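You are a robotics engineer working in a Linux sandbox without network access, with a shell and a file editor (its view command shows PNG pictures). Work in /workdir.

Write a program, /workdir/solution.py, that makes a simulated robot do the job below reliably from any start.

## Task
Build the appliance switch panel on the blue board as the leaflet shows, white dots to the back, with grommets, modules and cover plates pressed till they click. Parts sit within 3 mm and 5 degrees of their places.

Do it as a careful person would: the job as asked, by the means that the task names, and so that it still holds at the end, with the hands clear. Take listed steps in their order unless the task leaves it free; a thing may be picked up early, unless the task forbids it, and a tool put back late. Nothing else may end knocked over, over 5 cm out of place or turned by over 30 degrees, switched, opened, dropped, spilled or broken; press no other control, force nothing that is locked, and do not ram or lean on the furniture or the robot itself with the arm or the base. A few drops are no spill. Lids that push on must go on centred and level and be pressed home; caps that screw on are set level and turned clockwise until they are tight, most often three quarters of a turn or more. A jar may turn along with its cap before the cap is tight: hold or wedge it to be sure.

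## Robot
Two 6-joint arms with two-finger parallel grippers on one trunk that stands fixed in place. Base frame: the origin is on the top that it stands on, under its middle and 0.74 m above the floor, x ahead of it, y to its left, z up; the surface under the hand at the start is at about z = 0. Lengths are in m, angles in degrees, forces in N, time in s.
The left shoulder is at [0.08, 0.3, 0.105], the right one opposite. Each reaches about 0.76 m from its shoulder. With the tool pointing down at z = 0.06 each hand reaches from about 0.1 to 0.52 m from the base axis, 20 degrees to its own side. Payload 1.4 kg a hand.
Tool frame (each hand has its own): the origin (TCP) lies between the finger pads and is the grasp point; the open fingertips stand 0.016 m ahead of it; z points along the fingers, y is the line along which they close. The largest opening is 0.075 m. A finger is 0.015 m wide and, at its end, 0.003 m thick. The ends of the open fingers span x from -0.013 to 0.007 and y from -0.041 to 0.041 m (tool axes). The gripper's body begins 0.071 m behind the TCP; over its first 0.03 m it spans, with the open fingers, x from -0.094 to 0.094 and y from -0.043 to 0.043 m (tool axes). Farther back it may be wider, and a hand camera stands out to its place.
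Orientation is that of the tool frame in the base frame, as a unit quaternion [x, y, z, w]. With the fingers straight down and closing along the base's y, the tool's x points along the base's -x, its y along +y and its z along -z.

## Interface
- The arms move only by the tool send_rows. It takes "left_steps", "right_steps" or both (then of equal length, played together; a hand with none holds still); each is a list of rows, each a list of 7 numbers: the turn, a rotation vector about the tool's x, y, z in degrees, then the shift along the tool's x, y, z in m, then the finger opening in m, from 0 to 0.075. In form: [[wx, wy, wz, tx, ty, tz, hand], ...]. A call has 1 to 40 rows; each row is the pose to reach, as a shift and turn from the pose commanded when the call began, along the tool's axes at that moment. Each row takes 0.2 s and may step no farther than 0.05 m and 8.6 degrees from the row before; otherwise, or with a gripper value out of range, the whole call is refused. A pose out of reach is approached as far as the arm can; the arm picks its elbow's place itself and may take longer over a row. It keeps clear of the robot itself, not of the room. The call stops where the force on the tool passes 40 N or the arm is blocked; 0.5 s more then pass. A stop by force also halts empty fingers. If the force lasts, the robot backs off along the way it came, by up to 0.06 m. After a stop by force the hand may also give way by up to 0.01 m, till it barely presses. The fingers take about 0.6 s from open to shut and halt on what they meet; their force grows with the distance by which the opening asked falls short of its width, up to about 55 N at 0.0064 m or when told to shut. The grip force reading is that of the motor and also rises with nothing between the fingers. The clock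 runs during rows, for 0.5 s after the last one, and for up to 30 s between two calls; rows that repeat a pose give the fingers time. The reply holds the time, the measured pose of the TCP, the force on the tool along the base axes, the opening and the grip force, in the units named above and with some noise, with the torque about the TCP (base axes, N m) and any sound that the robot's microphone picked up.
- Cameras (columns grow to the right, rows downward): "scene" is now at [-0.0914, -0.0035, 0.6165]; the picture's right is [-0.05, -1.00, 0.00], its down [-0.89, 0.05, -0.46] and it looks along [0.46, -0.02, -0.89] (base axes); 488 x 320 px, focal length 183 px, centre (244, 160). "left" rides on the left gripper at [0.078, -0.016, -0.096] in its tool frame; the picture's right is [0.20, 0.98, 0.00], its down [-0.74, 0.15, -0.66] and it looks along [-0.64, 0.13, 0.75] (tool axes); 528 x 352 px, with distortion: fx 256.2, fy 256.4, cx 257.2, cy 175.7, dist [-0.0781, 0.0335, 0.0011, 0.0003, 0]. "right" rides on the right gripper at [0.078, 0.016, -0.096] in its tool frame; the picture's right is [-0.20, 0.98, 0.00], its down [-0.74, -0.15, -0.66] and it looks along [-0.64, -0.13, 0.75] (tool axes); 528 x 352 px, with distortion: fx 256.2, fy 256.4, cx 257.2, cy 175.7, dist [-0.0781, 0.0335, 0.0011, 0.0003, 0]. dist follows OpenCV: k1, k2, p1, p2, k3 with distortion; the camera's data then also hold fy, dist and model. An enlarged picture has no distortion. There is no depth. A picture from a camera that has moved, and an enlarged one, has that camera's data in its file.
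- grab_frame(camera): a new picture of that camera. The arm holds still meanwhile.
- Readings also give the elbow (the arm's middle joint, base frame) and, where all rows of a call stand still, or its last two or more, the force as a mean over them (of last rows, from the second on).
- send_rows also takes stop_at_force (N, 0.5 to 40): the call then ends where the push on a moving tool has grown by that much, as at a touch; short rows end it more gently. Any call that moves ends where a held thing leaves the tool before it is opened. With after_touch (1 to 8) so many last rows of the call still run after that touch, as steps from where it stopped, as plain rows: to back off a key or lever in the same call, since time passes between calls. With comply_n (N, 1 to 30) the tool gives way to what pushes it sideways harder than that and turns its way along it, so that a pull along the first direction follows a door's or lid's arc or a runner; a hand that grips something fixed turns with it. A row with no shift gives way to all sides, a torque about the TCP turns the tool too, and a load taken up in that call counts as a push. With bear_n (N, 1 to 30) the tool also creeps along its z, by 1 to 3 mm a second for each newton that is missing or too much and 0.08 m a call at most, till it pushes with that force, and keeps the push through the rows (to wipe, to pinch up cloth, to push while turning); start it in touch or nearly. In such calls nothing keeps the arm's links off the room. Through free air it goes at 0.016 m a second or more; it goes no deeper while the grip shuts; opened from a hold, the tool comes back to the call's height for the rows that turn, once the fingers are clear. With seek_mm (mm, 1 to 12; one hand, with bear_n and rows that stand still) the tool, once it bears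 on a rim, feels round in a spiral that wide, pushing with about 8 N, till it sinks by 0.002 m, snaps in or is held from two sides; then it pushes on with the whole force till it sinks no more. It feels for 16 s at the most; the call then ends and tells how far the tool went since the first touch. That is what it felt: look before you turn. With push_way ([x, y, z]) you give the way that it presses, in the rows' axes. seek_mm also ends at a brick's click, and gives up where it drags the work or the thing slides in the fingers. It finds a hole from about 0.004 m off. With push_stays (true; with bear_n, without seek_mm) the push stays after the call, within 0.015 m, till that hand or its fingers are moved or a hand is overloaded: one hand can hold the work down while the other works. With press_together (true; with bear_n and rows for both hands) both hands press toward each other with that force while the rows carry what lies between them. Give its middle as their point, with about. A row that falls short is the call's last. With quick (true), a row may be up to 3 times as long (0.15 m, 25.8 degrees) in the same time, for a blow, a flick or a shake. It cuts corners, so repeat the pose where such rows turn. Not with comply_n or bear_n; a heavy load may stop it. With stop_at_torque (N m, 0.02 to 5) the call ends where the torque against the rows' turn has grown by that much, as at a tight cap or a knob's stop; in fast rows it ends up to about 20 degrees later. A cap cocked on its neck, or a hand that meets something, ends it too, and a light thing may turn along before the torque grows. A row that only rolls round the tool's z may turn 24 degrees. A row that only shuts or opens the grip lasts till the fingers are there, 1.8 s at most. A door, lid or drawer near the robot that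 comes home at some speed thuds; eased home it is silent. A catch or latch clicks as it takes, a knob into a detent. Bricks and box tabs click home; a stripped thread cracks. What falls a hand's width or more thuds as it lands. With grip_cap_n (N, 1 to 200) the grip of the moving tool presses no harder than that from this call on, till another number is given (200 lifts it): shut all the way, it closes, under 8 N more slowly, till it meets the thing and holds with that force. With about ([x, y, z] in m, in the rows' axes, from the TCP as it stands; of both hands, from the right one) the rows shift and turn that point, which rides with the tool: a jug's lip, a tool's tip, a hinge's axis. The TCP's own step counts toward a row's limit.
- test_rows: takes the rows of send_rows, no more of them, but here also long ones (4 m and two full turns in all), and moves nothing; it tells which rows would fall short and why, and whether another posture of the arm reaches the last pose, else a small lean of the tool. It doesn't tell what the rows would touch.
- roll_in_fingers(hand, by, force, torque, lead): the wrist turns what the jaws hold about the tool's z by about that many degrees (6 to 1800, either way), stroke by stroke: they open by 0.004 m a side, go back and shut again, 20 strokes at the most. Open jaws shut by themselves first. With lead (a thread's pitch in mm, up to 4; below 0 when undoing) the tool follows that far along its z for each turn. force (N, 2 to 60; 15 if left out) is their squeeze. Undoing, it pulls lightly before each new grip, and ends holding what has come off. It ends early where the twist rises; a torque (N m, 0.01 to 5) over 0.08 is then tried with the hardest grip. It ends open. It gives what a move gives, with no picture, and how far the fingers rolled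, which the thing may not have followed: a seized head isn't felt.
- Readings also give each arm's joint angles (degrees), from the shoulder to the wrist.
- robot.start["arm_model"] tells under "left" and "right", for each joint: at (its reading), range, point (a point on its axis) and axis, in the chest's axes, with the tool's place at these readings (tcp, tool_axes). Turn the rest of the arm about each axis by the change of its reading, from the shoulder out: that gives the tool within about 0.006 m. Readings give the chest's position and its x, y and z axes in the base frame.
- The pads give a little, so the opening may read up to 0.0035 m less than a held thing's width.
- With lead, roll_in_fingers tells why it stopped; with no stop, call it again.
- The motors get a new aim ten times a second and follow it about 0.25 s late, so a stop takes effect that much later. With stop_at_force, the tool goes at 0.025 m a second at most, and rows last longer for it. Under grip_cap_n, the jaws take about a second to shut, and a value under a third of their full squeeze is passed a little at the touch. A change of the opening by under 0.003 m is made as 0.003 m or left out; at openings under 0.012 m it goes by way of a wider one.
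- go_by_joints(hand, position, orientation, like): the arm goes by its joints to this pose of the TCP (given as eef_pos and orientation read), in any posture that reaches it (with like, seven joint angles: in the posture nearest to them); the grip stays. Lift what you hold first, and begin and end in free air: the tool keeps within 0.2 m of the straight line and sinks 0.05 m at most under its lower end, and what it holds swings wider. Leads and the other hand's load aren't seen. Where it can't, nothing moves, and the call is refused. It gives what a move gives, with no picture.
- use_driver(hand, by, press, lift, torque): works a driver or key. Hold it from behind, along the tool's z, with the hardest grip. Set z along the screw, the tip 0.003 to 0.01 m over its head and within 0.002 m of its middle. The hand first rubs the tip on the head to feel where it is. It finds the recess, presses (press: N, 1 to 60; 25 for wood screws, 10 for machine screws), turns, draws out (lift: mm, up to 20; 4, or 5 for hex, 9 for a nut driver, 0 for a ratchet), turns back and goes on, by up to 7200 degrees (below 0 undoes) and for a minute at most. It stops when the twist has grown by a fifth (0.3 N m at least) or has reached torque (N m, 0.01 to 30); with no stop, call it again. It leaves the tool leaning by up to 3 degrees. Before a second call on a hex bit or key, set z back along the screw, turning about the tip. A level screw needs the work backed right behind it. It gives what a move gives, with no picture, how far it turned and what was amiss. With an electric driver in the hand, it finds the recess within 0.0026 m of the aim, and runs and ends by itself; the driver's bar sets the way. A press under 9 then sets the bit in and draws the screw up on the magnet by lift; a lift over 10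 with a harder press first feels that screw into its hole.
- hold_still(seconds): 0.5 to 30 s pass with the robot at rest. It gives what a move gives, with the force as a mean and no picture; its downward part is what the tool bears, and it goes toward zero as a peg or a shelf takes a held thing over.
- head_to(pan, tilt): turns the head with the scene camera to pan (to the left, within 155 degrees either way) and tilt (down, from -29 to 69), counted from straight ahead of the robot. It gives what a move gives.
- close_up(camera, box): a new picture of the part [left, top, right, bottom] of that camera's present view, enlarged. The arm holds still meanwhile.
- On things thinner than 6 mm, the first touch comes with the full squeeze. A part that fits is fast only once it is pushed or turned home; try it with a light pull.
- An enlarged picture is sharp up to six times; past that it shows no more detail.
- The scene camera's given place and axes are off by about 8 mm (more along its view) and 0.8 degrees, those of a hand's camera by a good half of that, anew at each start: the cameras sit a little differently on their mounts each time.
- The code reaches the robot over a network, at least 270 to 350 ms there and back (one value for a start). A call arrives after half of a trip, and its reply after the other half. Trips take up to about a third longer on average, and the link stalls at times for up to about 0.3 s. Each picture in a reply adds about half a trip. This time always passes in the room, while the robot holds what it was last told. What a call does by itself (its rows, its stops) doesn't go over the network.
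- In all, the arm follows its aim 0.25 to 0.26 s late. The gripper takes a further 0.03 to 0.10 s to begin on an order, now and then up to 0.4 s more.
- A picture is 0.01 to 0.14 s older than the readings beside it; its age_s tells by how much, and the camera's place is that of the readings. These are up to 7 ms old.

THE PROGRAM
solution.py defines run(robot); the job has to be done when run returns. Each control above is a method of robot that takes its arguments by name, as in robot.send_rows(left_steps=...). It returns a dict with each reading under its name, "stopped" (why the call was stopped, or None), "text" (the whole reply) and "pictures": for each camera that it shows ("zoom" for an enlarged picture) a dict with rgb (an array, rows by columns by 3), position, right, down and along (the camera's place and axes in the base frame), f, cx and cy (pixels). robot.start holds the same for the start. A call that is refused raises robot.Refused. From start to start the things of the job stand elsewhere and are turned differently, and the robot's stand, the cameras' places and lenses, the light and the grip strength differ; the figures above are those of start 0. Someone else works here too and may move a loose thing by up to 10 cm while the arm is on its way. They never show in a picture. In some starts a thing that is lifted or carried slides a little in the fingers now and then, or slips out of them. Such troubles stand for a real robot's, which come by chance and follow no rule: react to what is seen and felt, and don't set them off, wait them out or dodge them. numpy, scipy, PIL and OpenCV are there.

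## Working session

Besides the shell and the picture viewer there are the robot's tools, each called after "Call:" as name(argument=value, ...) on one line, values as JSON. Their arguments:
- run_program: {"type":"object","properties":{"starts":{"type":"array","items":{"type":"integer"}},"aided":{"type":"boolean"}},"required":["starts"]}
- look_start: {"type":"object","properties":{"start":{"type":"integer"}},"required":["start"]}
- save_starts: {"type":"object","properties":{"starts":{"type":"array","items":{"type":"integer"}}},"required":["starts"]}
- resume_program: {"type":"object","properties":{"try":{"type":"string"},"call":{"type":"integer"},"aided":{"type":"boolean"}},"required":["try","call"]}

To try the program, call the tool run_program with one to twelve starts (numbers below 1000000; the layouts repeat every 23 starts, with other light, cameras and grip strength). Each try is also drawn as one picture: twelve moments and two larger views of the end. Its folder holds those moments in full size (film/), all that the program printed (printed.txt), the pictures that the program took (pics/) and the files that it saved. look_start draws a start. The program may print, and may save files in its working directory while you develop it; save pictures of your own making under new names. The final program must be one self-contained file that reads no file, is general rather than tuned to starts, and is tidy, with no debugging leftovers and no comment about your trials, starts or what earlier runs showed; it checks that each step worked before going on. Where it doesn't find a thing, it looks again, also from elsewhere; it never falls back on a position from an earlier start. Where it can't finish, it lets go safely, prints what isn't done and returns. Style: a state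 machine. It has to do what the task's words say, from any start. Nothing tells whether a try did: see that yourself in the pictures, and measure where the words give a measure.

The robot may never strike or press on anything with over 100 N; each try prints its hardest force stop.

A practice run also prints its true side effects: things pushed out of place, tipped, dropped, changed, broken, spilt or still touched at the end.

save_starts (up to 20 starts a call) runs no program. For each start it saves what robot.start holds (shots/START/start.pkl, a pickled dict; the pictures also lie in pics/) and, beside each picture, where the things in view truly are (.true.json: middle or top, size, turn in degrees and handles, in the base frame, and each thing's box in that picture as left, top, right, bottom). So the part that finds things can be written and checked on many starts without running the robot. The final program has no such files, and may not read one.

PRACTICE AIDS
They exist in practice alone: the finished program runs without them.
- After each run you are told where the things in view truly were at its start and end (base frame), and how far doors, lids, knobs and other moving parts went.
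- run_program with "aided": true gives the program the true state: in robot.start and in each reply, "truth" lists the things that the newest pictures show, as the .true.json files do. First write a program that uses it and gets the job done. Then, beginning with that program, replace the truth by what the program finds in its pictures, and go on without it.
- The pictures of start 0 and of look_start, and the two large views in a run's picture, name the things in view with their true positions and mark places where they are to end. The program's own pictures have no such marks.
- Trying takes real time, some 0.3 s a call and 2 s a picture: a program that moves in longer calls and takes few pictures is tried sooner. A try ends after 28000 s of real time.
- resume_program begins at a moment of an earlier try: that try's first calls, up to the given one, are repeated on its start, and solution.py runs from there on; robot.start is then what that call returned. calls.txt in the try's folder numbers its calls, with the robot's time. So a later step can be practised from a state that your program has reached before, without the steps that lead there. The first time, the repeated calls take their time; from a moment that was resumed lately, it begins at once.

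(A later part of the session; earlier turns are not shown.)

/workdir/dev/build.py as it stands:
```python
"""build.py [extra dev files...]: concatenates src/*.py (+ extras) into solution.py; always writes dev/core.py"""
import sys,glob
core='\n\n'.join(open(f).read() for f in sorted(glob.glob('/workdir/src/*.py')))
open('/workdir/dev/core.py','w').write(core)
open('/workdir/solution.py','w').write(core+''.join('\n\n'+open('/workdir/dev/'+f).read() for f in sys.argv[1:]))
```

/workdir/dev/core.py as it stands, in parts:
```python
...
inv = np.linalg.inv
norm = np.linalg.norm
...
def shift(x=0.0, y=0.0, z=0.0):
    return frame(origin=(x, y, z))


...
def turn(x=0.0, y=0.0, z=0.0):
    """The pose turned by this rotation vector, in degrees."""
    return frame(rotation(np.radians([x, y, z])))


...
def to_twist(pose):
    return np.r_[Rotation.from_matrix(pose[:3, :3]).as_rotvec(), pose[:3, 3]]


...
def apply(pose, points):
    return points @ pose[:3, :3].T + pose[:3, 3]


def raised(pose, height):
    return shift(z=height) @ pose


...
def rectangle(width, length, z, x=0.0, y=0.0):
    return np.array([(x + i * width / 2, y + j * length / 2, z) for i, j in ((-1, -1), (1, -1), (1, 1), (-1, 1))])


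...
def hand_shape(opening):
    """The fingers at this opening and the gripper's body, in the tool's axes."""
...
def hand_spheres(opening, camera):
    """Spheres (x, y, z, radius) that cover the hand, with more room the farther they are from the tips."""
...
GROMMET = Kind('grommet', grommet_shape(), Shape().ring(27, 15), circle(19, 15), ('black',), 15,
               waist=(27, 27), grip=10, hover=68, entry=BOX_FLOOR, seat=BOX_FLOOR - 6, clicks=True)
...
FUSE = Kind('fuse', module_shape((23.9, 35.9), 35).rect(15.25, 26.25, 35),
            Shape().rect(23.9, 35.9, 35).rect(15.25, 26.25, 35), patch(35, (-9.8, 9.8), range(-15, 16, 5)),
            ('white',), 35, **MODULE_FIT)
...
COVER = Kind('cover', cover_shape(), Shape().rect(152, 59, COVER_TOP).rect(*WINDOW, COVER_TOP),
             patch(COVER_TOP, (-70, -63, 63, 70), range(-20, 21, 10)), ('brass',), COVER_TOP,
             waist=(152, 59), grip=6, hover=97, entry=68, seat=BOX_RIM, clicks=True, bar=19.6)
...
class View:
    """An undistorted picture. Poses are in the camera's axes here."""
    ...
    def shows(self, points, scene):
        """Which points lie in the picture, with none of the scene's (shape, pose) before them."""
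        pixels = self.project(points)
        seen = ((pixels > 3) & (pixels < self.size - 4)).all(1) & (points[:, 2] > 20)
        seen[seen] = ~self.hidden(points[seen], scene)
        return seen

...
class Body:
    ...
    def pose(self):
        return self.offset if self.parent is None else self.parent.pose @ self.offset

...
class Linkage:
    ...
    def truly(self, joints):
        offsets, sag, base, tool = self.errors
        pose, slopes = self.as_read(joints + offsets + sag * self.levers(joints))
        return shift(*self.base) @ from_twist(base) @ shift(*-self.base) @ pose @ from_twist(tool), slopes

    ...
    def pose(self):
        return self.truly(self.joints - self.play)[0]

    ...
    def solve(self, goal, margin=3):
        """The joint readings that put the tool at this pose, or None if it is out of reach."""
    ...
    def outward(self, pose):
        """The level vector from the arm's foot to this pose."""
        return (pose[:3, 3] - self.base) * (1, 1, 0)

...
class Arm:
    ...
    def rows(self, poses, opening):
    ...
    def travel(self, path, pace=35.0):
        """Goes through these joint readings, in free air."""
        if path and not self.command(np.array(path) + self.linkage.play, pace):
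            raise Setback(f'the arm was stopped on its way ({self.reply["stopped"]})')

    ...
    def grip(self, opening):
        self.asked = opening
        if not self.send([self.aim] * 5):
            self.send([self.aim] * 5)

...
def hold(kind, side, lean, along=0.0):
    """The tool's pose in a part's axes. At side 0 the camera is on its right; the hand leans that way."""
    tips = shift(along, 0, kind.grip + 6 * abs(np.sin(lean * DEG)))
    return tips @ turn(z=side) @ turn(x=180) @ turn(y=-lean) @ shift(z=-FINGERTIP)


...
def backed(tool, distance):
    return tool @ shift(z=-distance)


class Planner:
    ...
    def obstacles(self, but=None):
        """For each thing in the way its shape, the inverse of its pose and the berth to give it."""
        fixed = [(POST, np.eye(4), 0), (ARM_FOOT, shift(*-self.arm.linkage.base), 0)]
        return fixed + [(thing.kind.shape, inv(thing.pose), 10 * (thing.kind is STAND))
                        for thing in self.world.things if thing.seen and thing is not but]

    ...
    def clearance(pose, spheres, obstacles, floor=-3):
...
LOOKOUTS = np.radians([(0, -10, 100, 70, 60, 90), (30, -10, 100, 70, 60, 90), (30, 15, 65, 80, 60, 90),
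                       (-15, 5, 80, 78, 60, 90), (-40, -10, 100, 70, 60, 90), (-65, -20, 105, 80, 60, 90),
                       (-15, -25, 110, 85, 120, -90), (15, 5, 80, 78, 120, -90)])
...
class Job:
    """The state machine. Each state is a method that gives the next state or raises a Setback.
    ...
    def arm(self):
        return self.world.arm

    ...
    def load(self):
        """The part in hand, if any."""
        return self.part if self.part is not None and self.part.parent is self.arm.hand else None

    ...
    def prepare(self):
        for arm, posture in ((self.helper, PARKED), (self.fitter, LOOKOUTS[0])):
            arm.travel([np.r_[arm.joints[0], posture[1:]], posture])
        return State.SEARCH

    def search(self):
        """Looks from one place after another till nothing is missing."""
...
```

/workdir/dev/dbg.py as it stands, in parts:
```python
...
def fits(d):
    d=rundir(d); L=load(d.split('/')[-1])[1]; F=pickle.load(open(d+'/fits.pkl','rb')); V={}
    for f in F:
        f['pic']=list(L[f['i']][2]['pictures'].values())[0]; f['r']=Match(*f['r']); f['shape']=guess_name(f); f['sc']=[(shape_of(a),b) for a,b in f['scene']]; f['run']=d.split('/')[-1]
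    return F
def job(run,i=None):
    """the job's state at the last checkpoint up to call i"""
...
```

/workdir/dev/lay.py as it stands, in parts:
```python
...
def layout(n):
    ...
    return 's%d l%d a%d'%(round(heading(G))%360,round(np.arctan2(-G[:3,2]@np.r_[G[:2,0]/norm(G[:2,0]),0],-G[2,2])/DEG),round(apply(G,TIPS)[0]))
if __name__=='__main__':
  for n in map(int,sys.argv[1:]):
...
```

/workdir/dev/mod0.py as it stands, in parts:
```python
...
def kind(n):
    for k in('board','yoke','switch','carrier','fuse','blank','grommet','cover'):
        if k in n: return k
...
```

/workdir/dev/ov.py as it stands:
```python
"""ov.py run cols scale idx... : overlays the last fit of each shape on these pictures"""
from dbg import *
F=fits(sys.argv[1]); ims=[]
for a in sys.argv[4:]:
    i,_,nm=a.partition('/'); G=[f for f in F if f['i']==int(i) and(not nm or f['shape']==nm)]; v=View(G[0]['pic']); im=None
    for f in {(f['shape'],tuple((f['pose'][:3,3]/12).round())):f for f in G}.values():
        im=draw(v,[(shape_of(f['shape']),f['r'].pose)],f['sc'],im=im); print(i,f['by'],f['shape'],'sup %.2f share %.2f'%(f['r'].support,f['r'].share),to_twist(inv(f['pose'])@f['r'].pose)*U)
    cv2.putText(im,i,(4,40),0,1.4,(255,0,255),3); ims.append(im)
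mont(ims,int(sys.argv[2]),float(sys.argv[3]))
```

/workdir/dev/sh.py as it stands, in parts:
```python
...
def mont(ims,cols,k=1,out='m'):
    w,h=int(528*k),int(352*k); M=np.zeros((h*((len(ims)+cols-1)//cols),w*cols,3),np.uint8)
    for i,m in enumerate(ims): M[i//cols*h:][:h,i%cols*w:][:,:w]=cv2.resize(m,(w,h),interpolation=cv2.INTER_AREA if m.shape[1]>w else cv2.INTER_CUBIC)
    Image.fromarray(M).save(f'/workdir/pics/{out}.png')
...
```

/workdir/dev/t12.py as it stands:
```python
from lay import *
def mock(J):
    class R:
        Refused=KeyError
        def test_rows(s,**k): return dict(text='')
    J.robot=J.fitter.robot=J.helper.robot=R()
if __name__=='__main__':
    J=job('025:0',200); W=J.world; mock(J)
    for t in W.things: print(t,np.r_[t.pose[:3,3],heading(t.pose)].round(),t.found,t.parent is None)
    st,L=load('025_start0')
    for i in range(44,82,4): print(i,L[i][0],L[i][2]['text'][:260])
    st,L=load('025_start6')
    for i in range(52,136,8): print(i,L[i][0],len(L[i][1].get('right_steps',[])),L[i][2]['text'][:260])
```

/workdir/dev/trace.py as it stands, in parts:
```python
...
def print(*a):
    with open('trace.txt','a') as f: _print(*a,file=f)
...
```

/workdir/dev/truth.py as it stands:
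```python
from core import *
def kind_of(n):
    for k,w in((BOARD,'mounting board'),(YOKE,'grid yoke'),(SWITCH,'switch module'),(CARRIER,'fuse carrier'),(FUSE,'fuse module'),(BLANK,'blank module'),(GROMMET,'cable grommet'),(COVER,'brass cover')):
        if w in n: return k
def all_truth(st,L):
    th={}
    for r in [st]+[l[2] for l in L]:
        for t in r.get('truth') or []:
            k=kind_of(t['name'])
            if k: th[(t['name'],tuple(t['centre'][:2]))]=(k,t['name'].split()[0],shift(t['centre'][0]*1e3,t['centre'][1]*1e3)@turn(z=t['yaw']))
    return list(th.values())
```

View /workdir/pics/m.png

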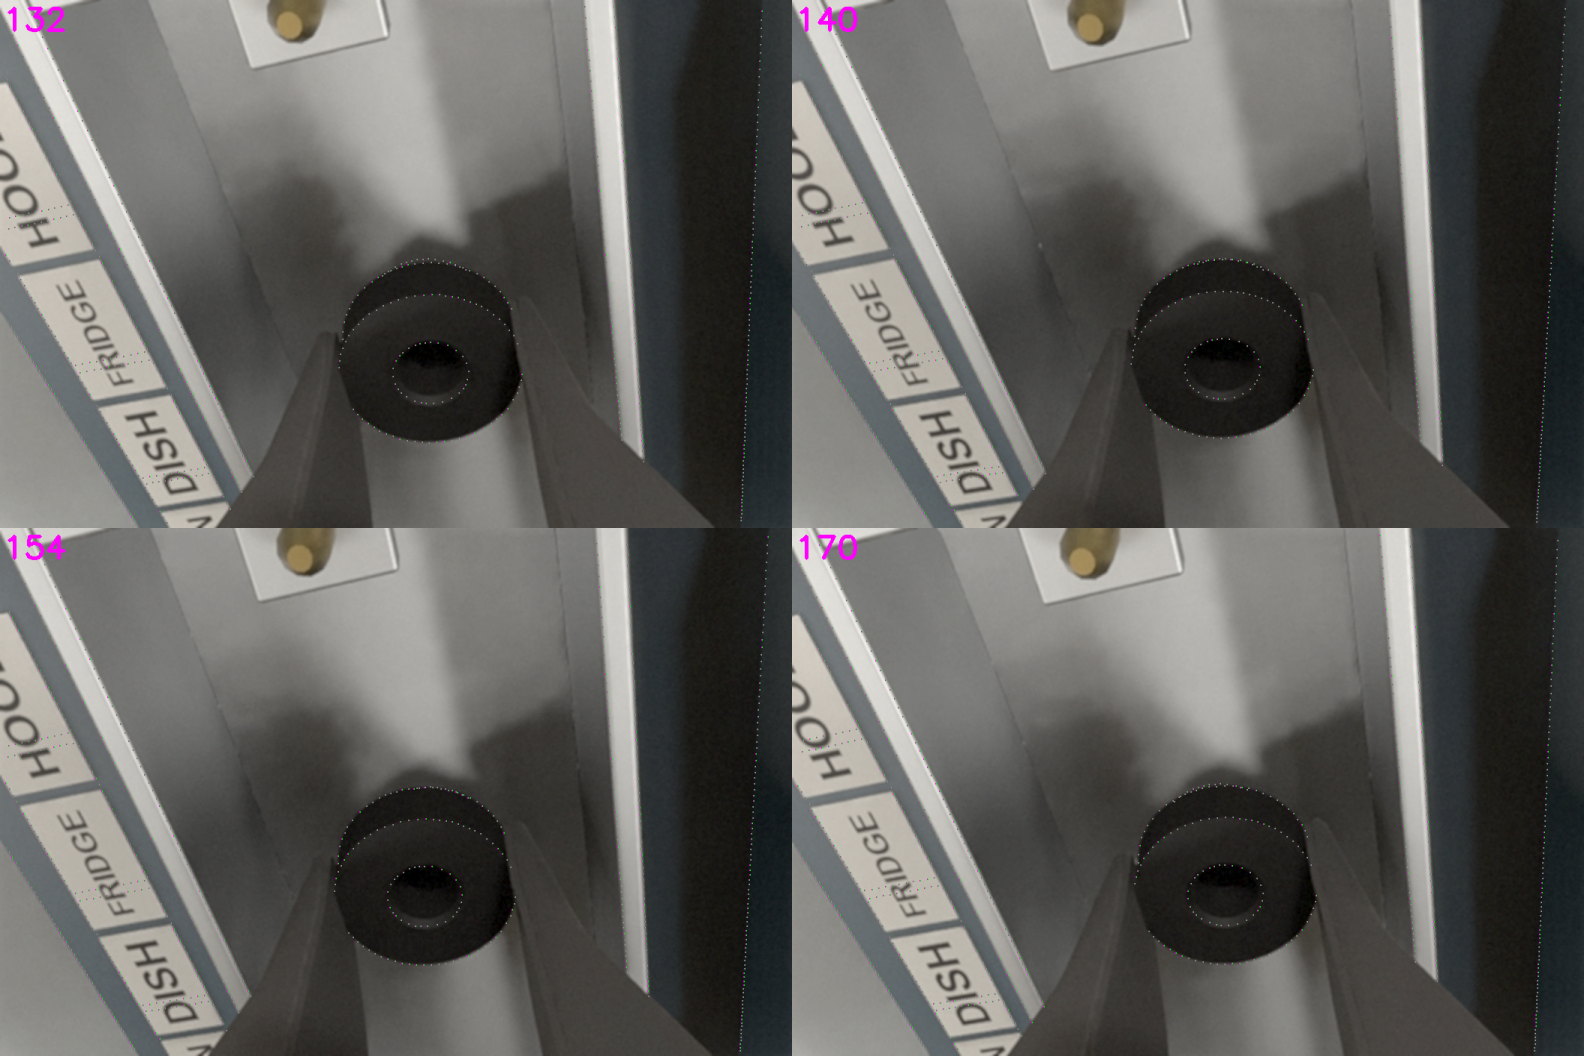

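```bash
cd /workdir/dev && export OMP_NUM_THREADS=1 && python3 - <<'E'
from dbg import *
for run in ('027:12','027:17'):
  F=fits(run); print(run)
  for f in F:
    if f['shape']=='board' and f['i']<130: print(f['i'],f['by'],'sup %.2f share %.2f'%(f['r'].support,f['r'].share),to_twist(inv(f['pose'])@f['r'].pose)*U,np.sqrt(np.diag(f['cov']))*U) if run=='027:12' or f['r'].support>.35 else 0
E
python3 ov.py 027:12 2 1.5 125/board 127/board
```

```text
027:12
7 <genexpr><identify sup 0.34 share 0.97 [-2.13  0.72  2.84  0.17 -0.34  2.01] [ 2.5   2.5   4.    1.52  1.95 10.96]
7 <genexpr><identify sup 0.33 share 0.97 [-0.84  1.95  3.25  2.96 -1.91 17.24] [ 2.5   2.5   4.    1.63  1.91 10.96]
36 <genexpr><identify sup 0.78 share 0.53 [-0.94  1.38  0.13  0.43 -0.32  4.67] [ 2.5   2.5   4.    2.5   3.11 10.77]
38 identify<discover sup 0.88 share 0.53 [-0.97  1.24  0.1   0.57 -0.44  4.73] [ 2.5   2.5   4.    2.5   3.11 10.77]
64 <genexpr><identify sup 0.46 share 0.48 [-0.48 -0.21  0.24  0.8   1.16  2.91] [ 2.5   2.5   4.    4.2   1.98 11.7 ]
65 identify<discover sup 0.42 share 0.48 [-0.25 -0.28  0.16  1.89  1.58  1.67] [ 2.5   2.5   4.    4.2   1.98 11.7 ]
64 <genexpr><identify sup 0.73 share 0.68 [ 0.22  0.03  0.11 -0.49  1.65  4.72] [ 2.5   2.5   4.    4.24  1.52 11.7 ]
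66 identify<discover sup 0.74 share 0.68 [-0.11 -0.16  0.12 -0.04  1.28  3.83] [ 2.5   2.5   4.    4.24  1.52 11.7 ]
64 <genexpr><identify sup 0.37 share 0.42 [-0.25  1.85 -0.11 -2.1  -0.03  3.32] [ 2.5   2.5   4.    5.27  2.   11.7 ]
64 <genexpr><identify sup 0.27 share 0.93 [ -4.15  -0.65   0.8    0.34   5.95 -15.54] [ 2.5   2.5   4.    1.74  7.94 11.7 ]
81 <genexpr><identify sup 0.39 share 0.91 [-1.48 -0.18 -0.1   2.53  1.62  2.12] [ 2.5   2.5   4.    3.74  2.92 11.36]
81 <genexpr><identify sup 0.60 share 0.89 [ 0.05 -0.25 -0.07  1.78  1.21  4.3 ] [ 2.5   2.5   4.    3.72  3.45 11.36]
82 identify<discover sup 0.64 share 0.89 [ 0.    0.3  -0.14  1.17  1.22  4.72] [ 2.5   2.5   4.    3.72  3.45 11.36]
93 fit<review sup 0.52 share 0.30 [-0.    0.    0.09 -0.11 -0.76  0.22] [0.24 0.29 0.19 1.3  1.4  1.21]
102 fit<review sup 0.41 share 0.22 [-0.08  0.14 -0.04 -0.96 -0.46  0.21] [0.24 0.29 0.19 1.23 1.46 1.45]
106 fit<review sup 0.39 share 0.03 [-0.58 -0.08 -0.02  0.75 -3.97 -1.17] [1.17 1.21 0.28 7.14 6.95 4.93]
109 fit<review sup 0.53 share 0.55 [-0.18  0.01 -0.01 -0.9  -0.54  0.67] [0.3  0.4  0.21 1.33 1.39 1.04]
125 fit<track sup 0.82 share 0.32 [-0.32  0.32  0.19 -0.17 -1.29  1.59] [0.26 0.29 0.36 1.15 1.32 0.79]
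125 fit<track sup 0.82 share 0.32 [-0.38  0.46  0.17  1.96 -1.31  1.69] [0.56 0.58 6.51 6.6  6.63 1.7 ]
127 fit<track sup 0.85 share 0.17 [-0.15  0.12 -0.03  0.   -0.48  0.16] [0.18 0.2  0.17 0.62 0.62 0.57]
127 fit<track sup 0.85 share 0.17 [-0.19  0.22 -0.04  0.03 -0.5   0.24] [0.53 0.54 6.5  6.53 6.53 1.6 ]
027:17
7 <genexpr><identify sup 0.42 share 0.87 [-1.89  1.54 -0.55 -0.74 -0.49  8.93] [ 2.5   2.5   4.    2.77  1.7  10.81]
7 <genexpr><identify sup 0.42 share 0.92 [  2.15   1.86  -0.14  -0.46  -0.9  -12.71] [ 2.5   2.5   4.    2.73  2.81 10.81]
7 <genexpr><identify sup 0.37 share 0.80 [  1.62   0.7   -4.21  -4.12   3.41 -18.41] [ 2.5   2.5   4.    3.32  1.74 10.81]
7 <genexpr><identify sup 0.36 share 0.84 [-0.64 -0.35 -0.28 -0.44  0.76 -3.02] [ 2.5   2.5   4.    2.74  4.44 10.81]
33 <genexpr><identify sup 0.85 share 0.68 [ 0.04  0.96  0.66  1.56 -2.2   1.66] [ 2.5   2.5   4.    1.9   4.08 10.57]
34 identify<discover sup 0.87 share 0.67 [ 0.07  0.8   0.62  1.66 -2.23  1.49] [ 2.5   2.5   4.    1.9   4.08 10.57]
33 <genexpr><identify sup 0.43 share 0.68 [-0.5   0.94  0.89 -0.14  0.1  -0.67] [ 2.5   2.5   4.    1.93  3.46 10.57]
35 identify<discover sup 0.41 share 0.68 [-0.56  0.78  0.94 -0.07  0.04 -1.07] [ 2.5   2.5   4.    1.93  3.46 10.57]
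33 <genexpr><identify sup 0.64 share 0.55 [ 0.05 -0.22  0.47  1.29 -0.97  1.68] [ 2.5   2.5   4.    2.49  4.06 10.57]
36 identify<discover sup 0.59 share 0.57 [ 0.1   0.56  0.61 -0.97 -0.92  0.98] [ 2.5   2.5   4.    2.49  4.06 10.57]
52 <genexpr><identify sup 0.88 share 0.66 [-0.23  0.65  0.56 -0.42  1.18  1.25] [ 2.5   2.5   4.    3.08  1.85 11.65]
53 identify<discover sup 0.88 share 0.66 [-0.1   0.59  0.57 -0.31  1.14  1.27] [ 2.5   2.5   4.    3.08  1.85 11.65]
52 <genexpr><identify sup 0.45 share 0.54 [-0.37  0.65  0.69  0.23 -0.95  0.83] [ 2.5   2.5   4.    3.05  2.67 11.65]
54 identify<discover sup 0.39 share 0.53 [ 1.83  0.1   0.8   0.78 -0.08  1.93] [ 2.5   2.5   4.    3.05  2.67 11.65]
70 <genexpr><identify sup 0.66 share 0.68 [ 0.34 -4.96  3.99  0.68 -4.87 -2.67] [ 2.5   2.5   4.    4.52  2.23 11.18]
71 identify<discover sup 0.42 share 0.66 [4.36 0.03 3.89 4.5  0.93 9.8 ] [ 2.5   2.5   4.    4.52  2.23 11.18]
70 <genexpr><identify sup 0.39 share 0.63 [ 1.46 -1.78  2.26 -4.35 -2.43 -5.42] [ 2.5   2.5   4.    4.54  1.83 11.18]
100 <genexpr><identify sup 0.79 share 0.76 [-0.09 -0.94 -0.66 -0.03 -0.3   0.43] [ 2.5   2.5   4.    2.58  2.01 10.52]
101 identify<discover sup 0.74 share 0.76 [-0.06  0.42 -0.58 -0.35 -0.3   0.57] [ 2.5   2.5   4.    2.58  2.01 10.52]
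104 fit<review sup 0.68 share 0.73 [ 0.04  0.1   0.01 -0.54  0.1   0.67] [0.2  0.21 0.18 0.89 0.86 0.72]
107 fit<review sup 0.70 share 0.74 [-0.07  0.07  0.06 -1.24 -0.14  0.27] [0.19 0.2  0.16 0.88 0.93 0.69]
110 fit<review sup 0.71 share 0.56 [-0.04 -0.31  0.03  0.19 -0.73 -0.08] [0.18 0.2  0.15 0.82 0.93 0.77]
113 fit<review sup 0.69 share 0.08 [ 0.06  0.55 -0.06 -3.21  0.52  2.64] [0.18 0.22 0.15 0.82 1.03 0.99]
116 fit<review sup 0.57 share 0.06 [ 0.19  0.52 -0.06 -2.75  1.6   3.62] [0.19 0.25 0.15 0.93 1.11 1.27]
122 fit<review sup 0.64 share 0.06 [-0.1   0.32 -0.17 -2.98  0.65  1.98] [0.22 0.24 0.16 0.94 1.1  0.94]
125 fit<track board sup 0.82 share 0.32 [-0.38  0.46  0.17  1.96 -1.31  1.69]
127 fit<track board sup 0.85 share 0.17 [-0.19  0.22 -0.04  0.03 -0.5   0.24]
```

View /workdir/pics/m.png

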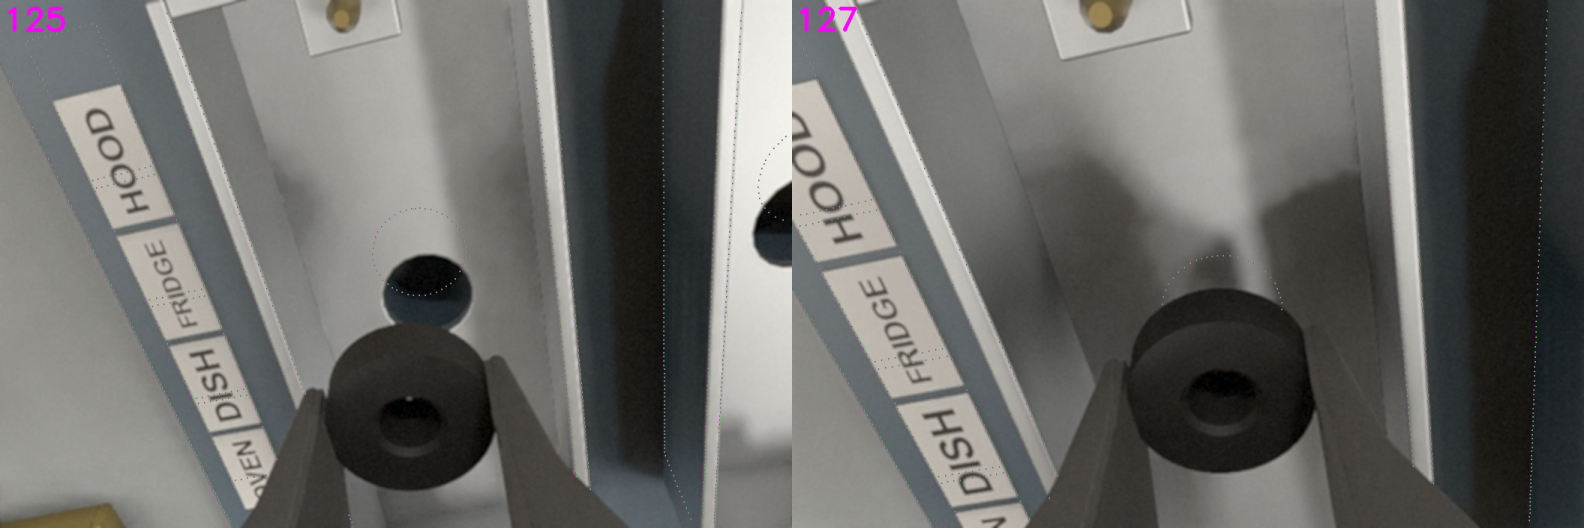

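```bash
cd /workdir/dev && export OMP_NUM_THREADS=1 && python3 - <<'E'
from dbg import *
from t12 import mock
F=fits('027:17')
print([(f['i'],f['by'][:5],round(f['r'].support,2),round(f['r'].share,2)) for f in F if f['shape']=='yoke' and f['i']<125])
st,L=load('027_start0')
for i in range(46,103):
    if L[i][0]=='test_rows' and i%6==0 or i>97: print(i,L[i][0],L[i][2]['text'][:330].replace('\n',' '))
J=job('027:0',104); mock(J); W=J.world; lk=J.arm.linkage
g=[t for t in W.things if t.kind is GROMMET and t.pose[0,3]<200][0]; print(g.pose[:3,3],lk.base,np.degrees(lk.limits).T)
P=J.planner; ob=P.obstacles(g); print([(str(t),t.pose[:2,3].round()) for t in W.things if norm(t.pose[:2,3]-g.pose[:2,3])<150])
G=shift(*g.pose[:3,3])
for side in range(0,360,30):
    o=''
    for lean in (-50,-40,-30,-20,-10,0,12,24,30,36,44,50):
        T=G@hold(GROMMET,side,lean); j=lk.solve(T,4); jb=lk.solve(backed(T,22),4)
        o+='%7s'%('-' if j is None or jb is None else '%.0f'%P.clearance(T,hand_spheres(31,J.arm.camera.offset),ob))
    print('%3d'%side,o)
E
cat selfmap.py | head -30; cat selfan2.py | head -40
```

```text
[(70, '<gene', np.float64(0.53), np.float64(0.92)), (70, '<gene', np.float64(0.55), np.float64(0.76)), (70, '<gene', np.float64(0.49), np.float64(1.0)), (72, 'ident', np.float64(0.36), np.float64(0.76)), (70, '<gene', np.float64(0.54), np.float64(1.0)), (70, '<gene', np.float64(0.52), np.float64(1.0)), (70, '<gene', np.float64(0.46), np.float64(1.0)), (73, 'ident', np.float64(0.39), np.float64(1.0))]
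48 test_rows right hand would fall short: row 11, 12, 13 (row 11: the arm would meet the robot's body; short by 0.006 m and 0.0 degrees; another posture of the arm reaches the last pose)
54 test_rows right hand would fall short: row 12 (row 12: the arm would meet the robot's body; short by 0.006 m and 0.0 degrees; another posture of the arm reaches the last pose)
60 test_rows every row is in reach
66 test_rows right hand would fall short: row 10, 11, 12, 13, 14 (row 10: the arm would meet the robot's body; short by 0.01 m and 0.0 degrees; no clear posture reaches the last pose from here; it does with the tool turned by [7.0, 13.0, 0.0] degrees about the base axes)
72 test_rows right hand would fall short: row 12, 13 (row 12: the arm would meet the robot's body; short by 0.021 m and 0.0 degrees; another posture of the arm reaches the last pose)
78 test_rows right hand would fall short: row 11, 12, 13, 14 (row 11: the arm would meet the robot's body; short by 0.016 m and 0.0 degrees; no clear posture reaches the last pose from here; it does with the tool turned by [0.0, 15.0, 0.0] degrees about the base axes)
84 test_rows right hand would fall short: row 12, 13 (row 12: the arm would meet the robot's body; short by 0.024 m and 0.0 degrees; another posture of the arm reaches the last pose)
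90 test_rows right hand would fall short: row 11, 12, 13 (row 11: the arm would meet the robot's body; short by 0.011 m and 0.0 degrees; another posture of the arm reaches the last pose)
96 test_rows every row is in reach
98 test_rows every row is in reach
99 test_rows every row is in reach
100 send_rows clock: 109.6 left_eef_pos: [0.1747, 0.4375, 0.1986] left_orientation: [-0.412, 0.885, 0.093, 0.197] left_contact_force: [0.1, -0.2, -0.6] left_wrist_torque: [0.0, -0.01, 0.01] left_opening: 0.0749 left_grip_force: 0.0 left_joint angles: [-50.0, -30.5, 0.0, 110.4, 74.9, 90.1, -0.1] left_elbow: [-0.013, 0.2131, 0.3318] right_eef_p
101 close_up 3.93 times; it has an f, cx and cy of its own
102 send_rows clock: 111.3 left_eef_pos: [0.1747, 0.4375, 0.1986] left_orientation: [-0.412, 0.885, 0.093, 0.197] left_contact_force: [0.4, -0.1, -0.5] left_wrist_torque: [0.03, 0.02, 0.01] left_opening: 0.0749 left_grip_force: 0.1 left_joint angles: [-50.0, -30.5, 0.0, 110.4, 74.9, 90.1, -0.1] left_elbow: [-0.013, 0.2131, 0.3318] right_eef_p
[ 117.19 -365.07    0.01] [  59.8 -300.     0. ] [[-148.  -88.   30.  -88.    2. -118.]
 [ 173.  118.  175.   88.  178.  118.]]
[('black grommet', array([ 117., -365.])), ('brown carrier', array([ 152., -269.])), ('red carrier', array([ 221., -283.]))]
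  0       -      -    -43    -44    -42    -41      -      -      -      -      -      -
 30       4     -2    -12    -20    -24    -23    -23      -      -      -      -      -
 60       4     12     13      8     -5    -18    -26    -26      -      -      -      -
 90       4     12     13     13     11      2    -18    -37    -45      -      -      -
120       4     12     13      7     -4    -19    -18    -23    -29      -      -      -
150     -10     -3      5      7     -4    -19    -35    -28    -32      -      -      -
180      -8     -0     12      7     -4    -15    -23    -38    -43      -      -      -
210     -20     -2     11      2    -11    -20    -24    -24      -      -      -      -
240     -20    -12    -20    -26    -26    -26    -27      -      -      -      -      -
270     -47    -52    -50    -49    -50    -41      -      -      -      -      -      -
300     -55    -58      -      -      -      -      -      -      -      -      -      -
330       -      -      -      -      -      -      -      -      -      -      -      -
def run(robot):
    import pickle
    J=Job(robot); J.prepare(); arm=J.fitter; L=arm.linkage
    arm.travel([np.radians([0,0,110,60,90,0])])
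    out=[]
    rng=np.random.default_rng(0)
    def tool(r,bearing,z,roll,lean=0):
        return shift(*L.base)@turn(z=bearing)@shift(r,0,z)@turn(z=roll)@turn(y=180)@turn(y=-lean)
    for opening in (75,25):
      arm.grip(opening)
      for n in range(450):
            bearing=rng.uniform(-70,80); z=rng.choice([rng.uniform(20,60),rng.uniform(20,170)]); roll=rng.uniform(-115,115); lean=rng.choice([0,rng.uniform(-30,36)])
            poses=[tool(260,bearing,100,roll/2),tool(240,bearing,z,roll,lean)]+[tool(r,bearing,z,roll,lean) for r in np.arange(230,40,-5)]
            try:
                r=robot.test_rows(**arm.rows(poses))
                out.append((bearing,z,roll,lean,opening,poses,r['text']))
            except robot.Refused as e: out.append((bearing,z,roll,lean,opening,poses,'REFUSED '+str(e)))
    pickle.dump(out,open('self.pkl','wb'))
from dbg import *
from scipy.optimize import least_squares
D=pickle.load(open('selfD.pkl','rb'))
st=pickle.load(open('/workdir/shots/0/start.pkl','rb'))
class R: start=st
J=Job(R); L=J.fitter.linkage; mount=J.fitter.mount
T=np.array([shift(*-L.base)@d[5] for d in D]); op=np.array([d[4] for d in D]); Q=np.array([d[6] for d in D])
def seg(p,a,b):
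    t=np.clip(((p-a)*(b-a)).sum(-1)/((b-a)**2).sum(-1),0,1); return norm(p-a-t[...,None]*(b-a),axis=-1)
def box(p,c,h):
    d=np.abs(p-c)-h; return norm(np.maximum(d,0),axis=1)+np.minimum(d.max(1),0)
u=np.c_[np.cos(Q[:,0]),np.sin(Q[:,0]),0*op]
def model(x,detail=False):
    cam=x[0:4]; side=x[4:9]; side2=x[9:14]; body=x[14:]
    out=[]
    S=[(np.tile(cam[:3],(len(op),1)),cam[3])]
    for s in (side,side2):
        for k in(-1,1): S.append((np.c_[s[0]+0*op,k*(s[1]+s[4]*op),s[2]+0*op],s[3]))
    for p,r in S:
        w=np.einsum('nij,nj->ni',T[:,:3,:3],p)+T[:,:3,3]
        out.append(seg(w,u*body[0],u*body[0]+[0,0,body[1]])-r-45)
        out.append(box(w,np.array([body[2],0,0]),np.array([50,body[3],body[4]]))-r)
    out=np.array(out)
    return (out.min(0),out.argmin(0)) if detail else out.min(0)
best=None; rng=np.random.default_rng(0)
for t in range(12):
    x0=np.r_[89,19,-110,27, 0,45,-85,22,0.1, 0,30,-66,10,.5, 15,130,-10,80,70]; x0=x0*(1+.2*rng.normal(size=len(x0))*(t>0))
    r=least_squares(model,x0,loss='soft_l1',f_scale=2,max_nfev=60)
    if best is None or r.cost<best.cost: best=r
r=best
print(r.x.round(1)); e,k=model(r.x,True); print(np.percentile(e,[0,1,5,25,50,75,95,99,100]),np.bincount(k))
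for i in np.argsort(-np.abs(e))[:15]: print(np.round(D[i][:5]),round(D[i][7]),np.degrees(Q[i]).round(),e[i].round(),k[i])
```

```bash
cd /workdir/dev && export OMP_NUM_THREADS=1 && cat > selfmap2.py <<'E'
def run(robot):
    J=Job(robot); J.prepare(); arm=J.fitter; L=arm.linkage
    arm.travel([np.radians([-30,0,110,60,90,0])]); arm.grip(31)
    G=shift(117,-365); way=L.outward(G)/norm(L.outward(G)); steps=np.arange(36,-27,-2)
    print('side', *['%7d'%l for l in range(-60,-5,5)])
    for side in range(30,211,15):
        o=''
        for lean in range(-60,-5,5):
            T=G@hold(GROMMET,side,lean); m=[]
            for P in (T,backed(T,22)):
                poses=[raised(shift(*way*120)@P,60),shift(*way*70)@P]+[shift(*way*d)@P for d in steps]
                if L.solve(P,0) is None: m.append(None); continue
                t=robot.test_rows(**arm.rows(poses,31))['text']; f=re.search(r'fall short: row ([\d, ]*)\(',t)
                bad=[int(x) for x in f[1].split(',')] if f else []; bad=[b for b in bad if b>2]
                m.append(-steps[bad[0]-3]-1 if bad else 27)
            o+='%8s'%('-' if None in m else '%d/%d'%tuple(m))
        print('%3d '%side,o)
E
python3 build.py selfmap2.py; python3 - <<'E'
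from dbg import *
F=fits('027:17'); st,L=load('027_start17')
ims=[L[i][2]['pictures']['zoom']['rgb'] for i in (52,70,72,73)]
mont(ims,2,1.5)
E
```

```text
(no output)
```

Call:
run_program(starts=[0])

```text
start 0: the program ran to its end; ended at 119 s after 290 calls; force stops 0; side effects: none; picture: runs/028_start0/film.png
truly, at the start (base frame, m): blue mounting board middle [0.323, -0.138, 0.033], turned -93.0 degrees; grid yoke middle [0.131, 0.005, 0.004], turned -109.0 degrees; grid yoke middle [0.287, 0.116, 0.004], turned -114.0 degrees; brown fuse carrier middle [0.158, -0.27, 0.011], turned -90.0 degrees; black fuse carrier middle [0.151, -0.201, 0.011], turned -94.0 degrees; red fuse carrier middle [0.227, -0.284, 0.011], turned -89.0 degrees; brass cover plate middle [0.406, 0.078, 0.008], turned -84.0 degrees; cable grommet middle [0.5, -0.19, 0.008], turned -88.0 degrees; brass cover plate middle [0.496, 0.121, 0.008], turned -90.0 degrees; red switch module middle [0.401, -0.344, 0.019], turned -95.0 degrees; green switch module middle [0.293, -0.283, 0.019], turned -110.0 degrees; blue switch module middle [0.475, -0.418, 0.019], turned -118.0 degrees; yellow switch module middle [0.286, -0.397, 0.019], turned -88.0 degrees; grey blank module middle [0.405, -0.278, 0.018], turned -84.0 degrees; white fuse module middle [0.336, -0.347, 0.018], turned -92.0 degrees; white fuse module middle [0.373, -0.428, 0.018], turned -101.0 degrees
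truly, at the end (base frame, m): blue mounting board middle [0.323, -0.138, 0.033], turned -93.0 degrees; grid yoke middle [0.131, 0.005, 0.004], turned -109.0 degrees; grid yoke middle [0.287, 0.116, 0.004], turned -114.0 degrees; brown fuse carrier middle [0.158, -0.27, 0.011], turned -90.0 degrees; black fuse carrier middle [0.151, -0.201, 0.011], turned -94.0 degrees; red fuse carrier middle [0.227, -0.284, 0.011], turned -89.0 degrees; brass cover plate middle [0.406, 0.078, 0.008], turned -84.0 degrees; cable grommet middle [0.5, -0.19, 0.008], turned -88.0 degrees; brass cover plate middle [0.496, 0.121, 0.008], turned -90.0 degrees; red switch module middle [0.401, -0.344, 0.019], turned -95.0 degrees; green switch module middle [0.293, -0.283, 0.019], turned -110.0 degrees; blue switch module middle [0.475, -0.418, 0.019], turned -118.0 degrees; yellow switch module middle [0.286, -0.397, 0.019], turned -88.0 degrees; grey blank module middle [0.405, -0.278, 0.018], turned -84.0 degrees; white fuse module middle [0.336, -0.347, 0.018], turned -92.0 degrees; white fuse module middle [0.373, -0.428, 0.018], turned -101.0 degrees
side     -60     -55     -50     -45     -40     -35     -30     -25     -20     -15     -10
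 30   -37/-37 -37/-37 -37/-37 -37/-37 -37/-37 -37/-37 -37/-37 -37/-37 -37/-37 -37/-37 -37/-35
 45   -37/-31 -37/-31 -37/-33 -37/-31 -37/-31 -37/-31 -37/-31 -33/-29 -33/-29 -33/-27 -33/-25
 60   -23/-15 -25/-17 -25/-17 -27/-19 -27/-19 -25/-19 -25/-19 -25/-19 -25/-17 -25/-17 -25/-17
 75    -11/-7  -13/-7  -13/-7  -15/-9  -17/-9  -19/-9 -19/-11 -19/-11 -19/-11 -21/-11 -21/-11
 90    -3/-37   -5/-1   -5/-1   -7/-3   -7/-3   -9/-3  -11/-5  -13/-5  -15/-7  -17/-9  -19/-9
105     5/-37   3/-37     1/3    -1/3    -1/1    -3/1   -3/-1   -5/-3   -7/-3  -11/-3  -13/-7
120    13/-37  11/-37    7/11     7/9     5/7     3/5     1/5    -3/3   -11/1  -21/-7 -31/-17
135   -37/-37  17/-37   15/17   13/15   11/15    5/13    -5/9   -15/3  -29/-9 -37/-23 -37/-37
150   -37/-37  25/-37   23/25   17/23   11/21    1/17    -9/9   -19/1 -31/-13 -37/-25 -37/-37
165    27/-37   27/27   23/27   17/27    7/23   -1/15   -11/9  -21/-1 -31/-13 -37/-23 -37/-35
180     27/27   23/27   17/27    9/25    1/17   -7/11   -13/3  -19/-5 -23/-11 -27/-15 -27/-19
195     21/27   13/27    7/21    1/15   -5/11    -7/7    -9/1   -9/-1   -7/-1    -3/1   -7/-5
210      7/21    1/13   -3/11    -5/9    -5/7    -3/5    -1/5     1/3   -5/-3   -9/-9 -13/-13
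```

View /workdir/pics/m.png

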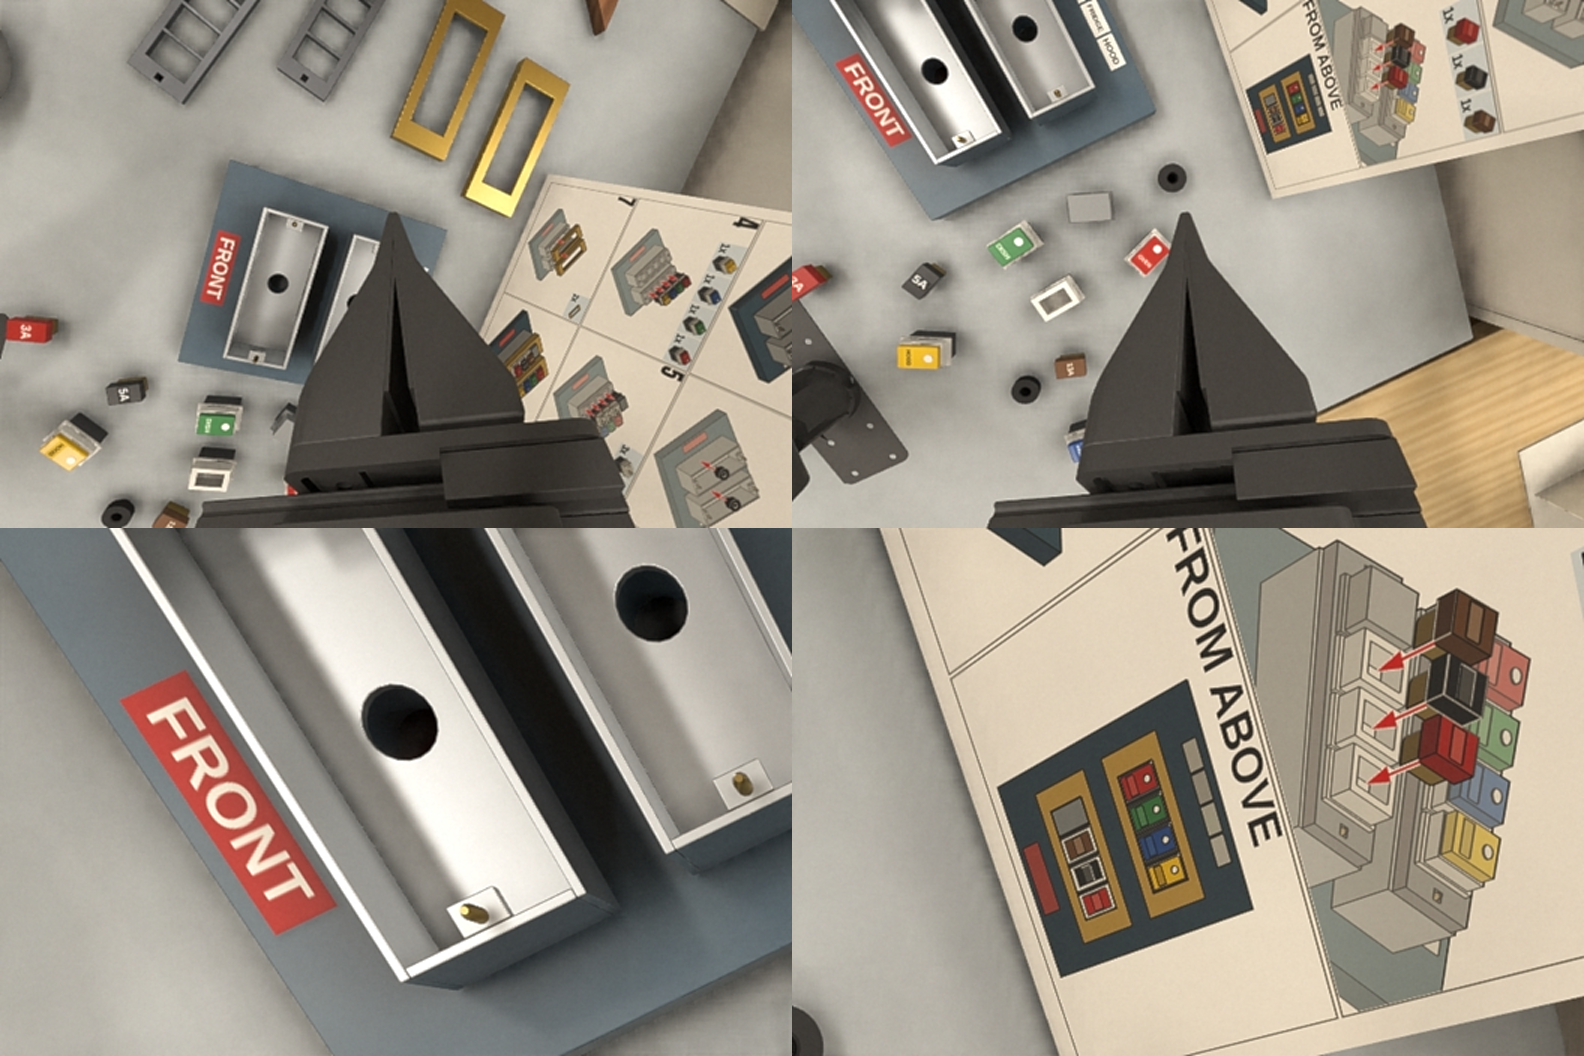

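```bash
cd /workdir/dev && export OMP_NUM_THREADS=1 && python3 build.py && cat > cover.py <<'E'
from lay import *
J=layout(0); a=J.arm; lk=a.linkage
v=View(dict(rgb=np.zeros((352,528,3)),f=243,cx=257,cy=176)); hand=[(hand_shape(0),inv(a.camera.offset))]
def seen(j,T,sh,mg=12):
    C=inv(lk.truly(j)[0]@a.camera.offset); P=apply(C@T,np.r_[rectangle(*2*sh.extent+2*mg,5),rectangle(*sh.extent,20)])
    return v.shows(P,hand).all() and norm(P,axis=1).mean()<520
def cmap(LO):
    print('    ',' '.join('%d'%(y//100%10 if y>=0 else -y//100) for y in range(280,-700,-30)))
    for x in range(570,0,-30):
        print('%4d'%x,'    '.join(' '.join(str(sum(seen(j,shift(x,y)@turn(z=-90),k.shape) for j in LO)).replace('0','.') for y in range(280,lo,-30)) for k,lo in((FUSE,-700),(COVER,-300))))
if __name__=='__main__':
    for j in LOOKOUTS: T=lk.truly(j)[0]; C=T@a.camera.offset; print(np.degrees(j),T[:3,3].round(),C[:3,3].round(),(C[:3,3]-C[:3,2]*C[2,3]/C[2,2]).round())
    cmap(LOOKOUTS)
    P={}
    for n in range(20):
        for t in layout(n).world.things:
            if t.found: P.setdefault(t.kind.name,[]).append(t.pose[:2,3])
    for k,p in P.items(): print(k,np.min(p,0),np.max(p,0))
E
python3 cover.py
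```

```text
[  0. -10. 100.  70.  60.  90.] [ 346. -179.  241.] [ 320. -160.  362.] [ 398. -227.    0.]
[ 30. -10. 100.  70.  60.  90.] [247. -52. 241.] [215. -48. 362.] [316. -67.   0.]
[30. 15. 65. 80. 60. 90.] [334.  -2. 278.] [301.   2. 398.] [413. -19.   0.]
[-15.   5.  80.  78.  60.  90.] [ 419. -271.  262.] [ 404. -247.  384.] [ 447. -332.    0.]
[-40. -10. 100.  70.  60.  90.] [ 357. -391.  241.] [ 349. -359.  362.] [ 366. -462.    0.]
[-65. -20. 105.  80.  60.  90.] [ 262. -447.  245.] [ 273. -425.  367.] [ 232. -496.    0.]
[-15. -25. 110.  85. 120. -90.] [ 204. -464.  232.] [ 162. -473.  350.] [ 288. -437.    0.]
[ 15.   5.  80.  78. 120. -90.] [ 419. -329.  262.] [ 374. -361.  374.] [ 521. -244.    0.]
     2 2 2 1 1 1 1 0 0 0 0 0 0 1 1 1 2 2 2 2 3 3 3 4 4 4 5 5 5 5 6 6 6
 570 . . 1 1 1 1 1 2 2 2 2 2 2 2 2 2 2 2 2 2 2 3 4 4 3 3 2 2 2 1 1 1 .    . . . 1 1 1 1 2 2 1 1 1 1 1 1 1 1 2 2 2
 540 . 1 1 1 1 2 2 2 2 2 2 2 2 2 2 2 2 2 2 2 3 3 4 4 4 4 2 2 2 1 1 1 1    . . 1 1 1 2 2 2 1 1 1 1 . 1 1 1 2 2 2 1
 510 . 1 1 2 2 2 2 2 2 2 2 2 2 2 2 2 2 2 2 2 2 3 3 3 3 3 2 2 2 2 2 2 1    . . . 2 2 2 2 2 1 1 1 1 . 1 1 1 1 1 . .
 480 . 1 2 2 2 2 2 2 2 2 2 2 2 1 2 2 2 2 1 . 2 2 2 3 3 2 2 2 2 2 3 3 3    . . . 1 2 2 2 1 1 1 1 . . 1 1 1 1 . . .
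 450 . 1 2 2 2 2 2 2 2 1 2 2 2 2 2 2 1 1 1 2 2 2 2 2 3 2 2 3 3 3 3 3 3    . . . . 2 2 1 1 1 1 . . 1 . . 1 1 1 . .
 420 . . 1 2 2 2 2 2 1 1 2 2 1 2 2 1 1 1 2 2 2 2 2 1 4 2 3 3 3 3 3 3 3    . . . . 1 2 2 2 1 1 . . 1 1 . 1 . . . .
 390 . . 1 2 2 2 2 2 2 1 2 1 2 2 2 1 1 3 3 2 2 3 3 2 2 2 2 2 2 2 2 3 3    . . . . . 2 2 1 1 . . . 1 1 . 1 1 . . 2
 360 . . . 1 2 2 2 2 1 1 2 1 2 2 2 1 3 3 4 4 3 3 3 2 2 2 2 2 2 2 2 2 2    . . . . . 1 1 1 . . . . 1 . 1 1 1 1 2 2
 330 . . . 1 2 2 2 2 2 2 2 2 2 2 2 4 5 4 4 4 4 3 3 2 2 1 2 2 2 2 2 2 2    . . . . . . 2 2 1 . . . 1 1 1 1 1 3 3 3
 300 . . . . 1 2 2 2 2 2 2 3 3 3 3 4 5 5 4 4 4 3 3 3 2 . . 2 2 2 2 2 1    . . . . . . 1 2 2 1 1 1 2 1 2 1 1 2 4 3
 270 . . . . 1 2 2 2 2 2 2 3 3 3 3 4 6 6 5 4 4 4 3 3 2 . 1 1 2 2 2 2 1    . . . . . . . 1 1 1 1 1 2 2 3 3 1 1 3 4
 240 . . . . . 1 2 2 2 2 3 3 3 3 3 3 5 6 5 5 4 3 2 2 . . . 1 1 2 2 1 1    . . . . . . . 1 2 2 1 1 2 2 2 2 2 2 2 3
 210 . . . . . 1 2 2 2 2 3 3 3 3 3 4 6 5 5 4 4 3 4 3 1 1 1 1 1 1 . 1 1    . . . . . . . . 1 2 2 2 3 3 2 2 2 2 2 2
 180 . . . . . . 1 2 2 2 3 3 3 3 3 3 5 5 7 5 5 4 4 3 1 1 1 1 1 1 . . 1    . . . . . . . . 1 2 2 2 2 3 3 3 3 1 2 2
 150 . . . . . . 1 2 2 2 2 2 2 3 3 3 4 4 6 5 5 4 3 2 1 1 1 1 1 . . . .    . . . . . . . . . 1 2 2 2 2 2 1 2 1 1 1
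 120 . . . . . . . 1 2 2 2 2 2 2 1 1 2 3 4 5 5 4 3 1 1 1 1 1 . . . . .    . . . . . . . . . 1 2 1 1 1 1 1 1 . . 1
  90 . . . . . . . 1 2 2 1 1 1 1 1 1 1 2 3 4 4 3 2 1 1 1 1 1 . . . . .    . . . . . . . . . . . 1 1 1 1 1 1 . . 1
  60 . . . . . . . . . 1 1 1 1 1 1 1 . 1 2 2 2 2 1 1 1 1 1 . . . . . .    . . . . . . . . . . . 1 1 . . . . . . 1
  30 . . . . . . . . . 1 1 1 . . . . . 1 1 1 2 1 1 1 1 1 1 . . . . . .    . . . . . . . . . . . . . . . . . . . .
board [ 284. -219.] [371. -88.]
leaflet [ 509. -262.] [ 596. -108.]
grommet [ 125. -572.] [ 509. -150.]
yoke [104. -97.] [310. 162.]
switch [ 179. -505.] [ 501. -196.]
blank [ 369. -325.] [ 498. -208.]
fuse [ 289. -497.] [ 496. -289.]
carrier [ 107. -555.] [ 345. -158.]
cover [388. -18.] [563. 160.]
```

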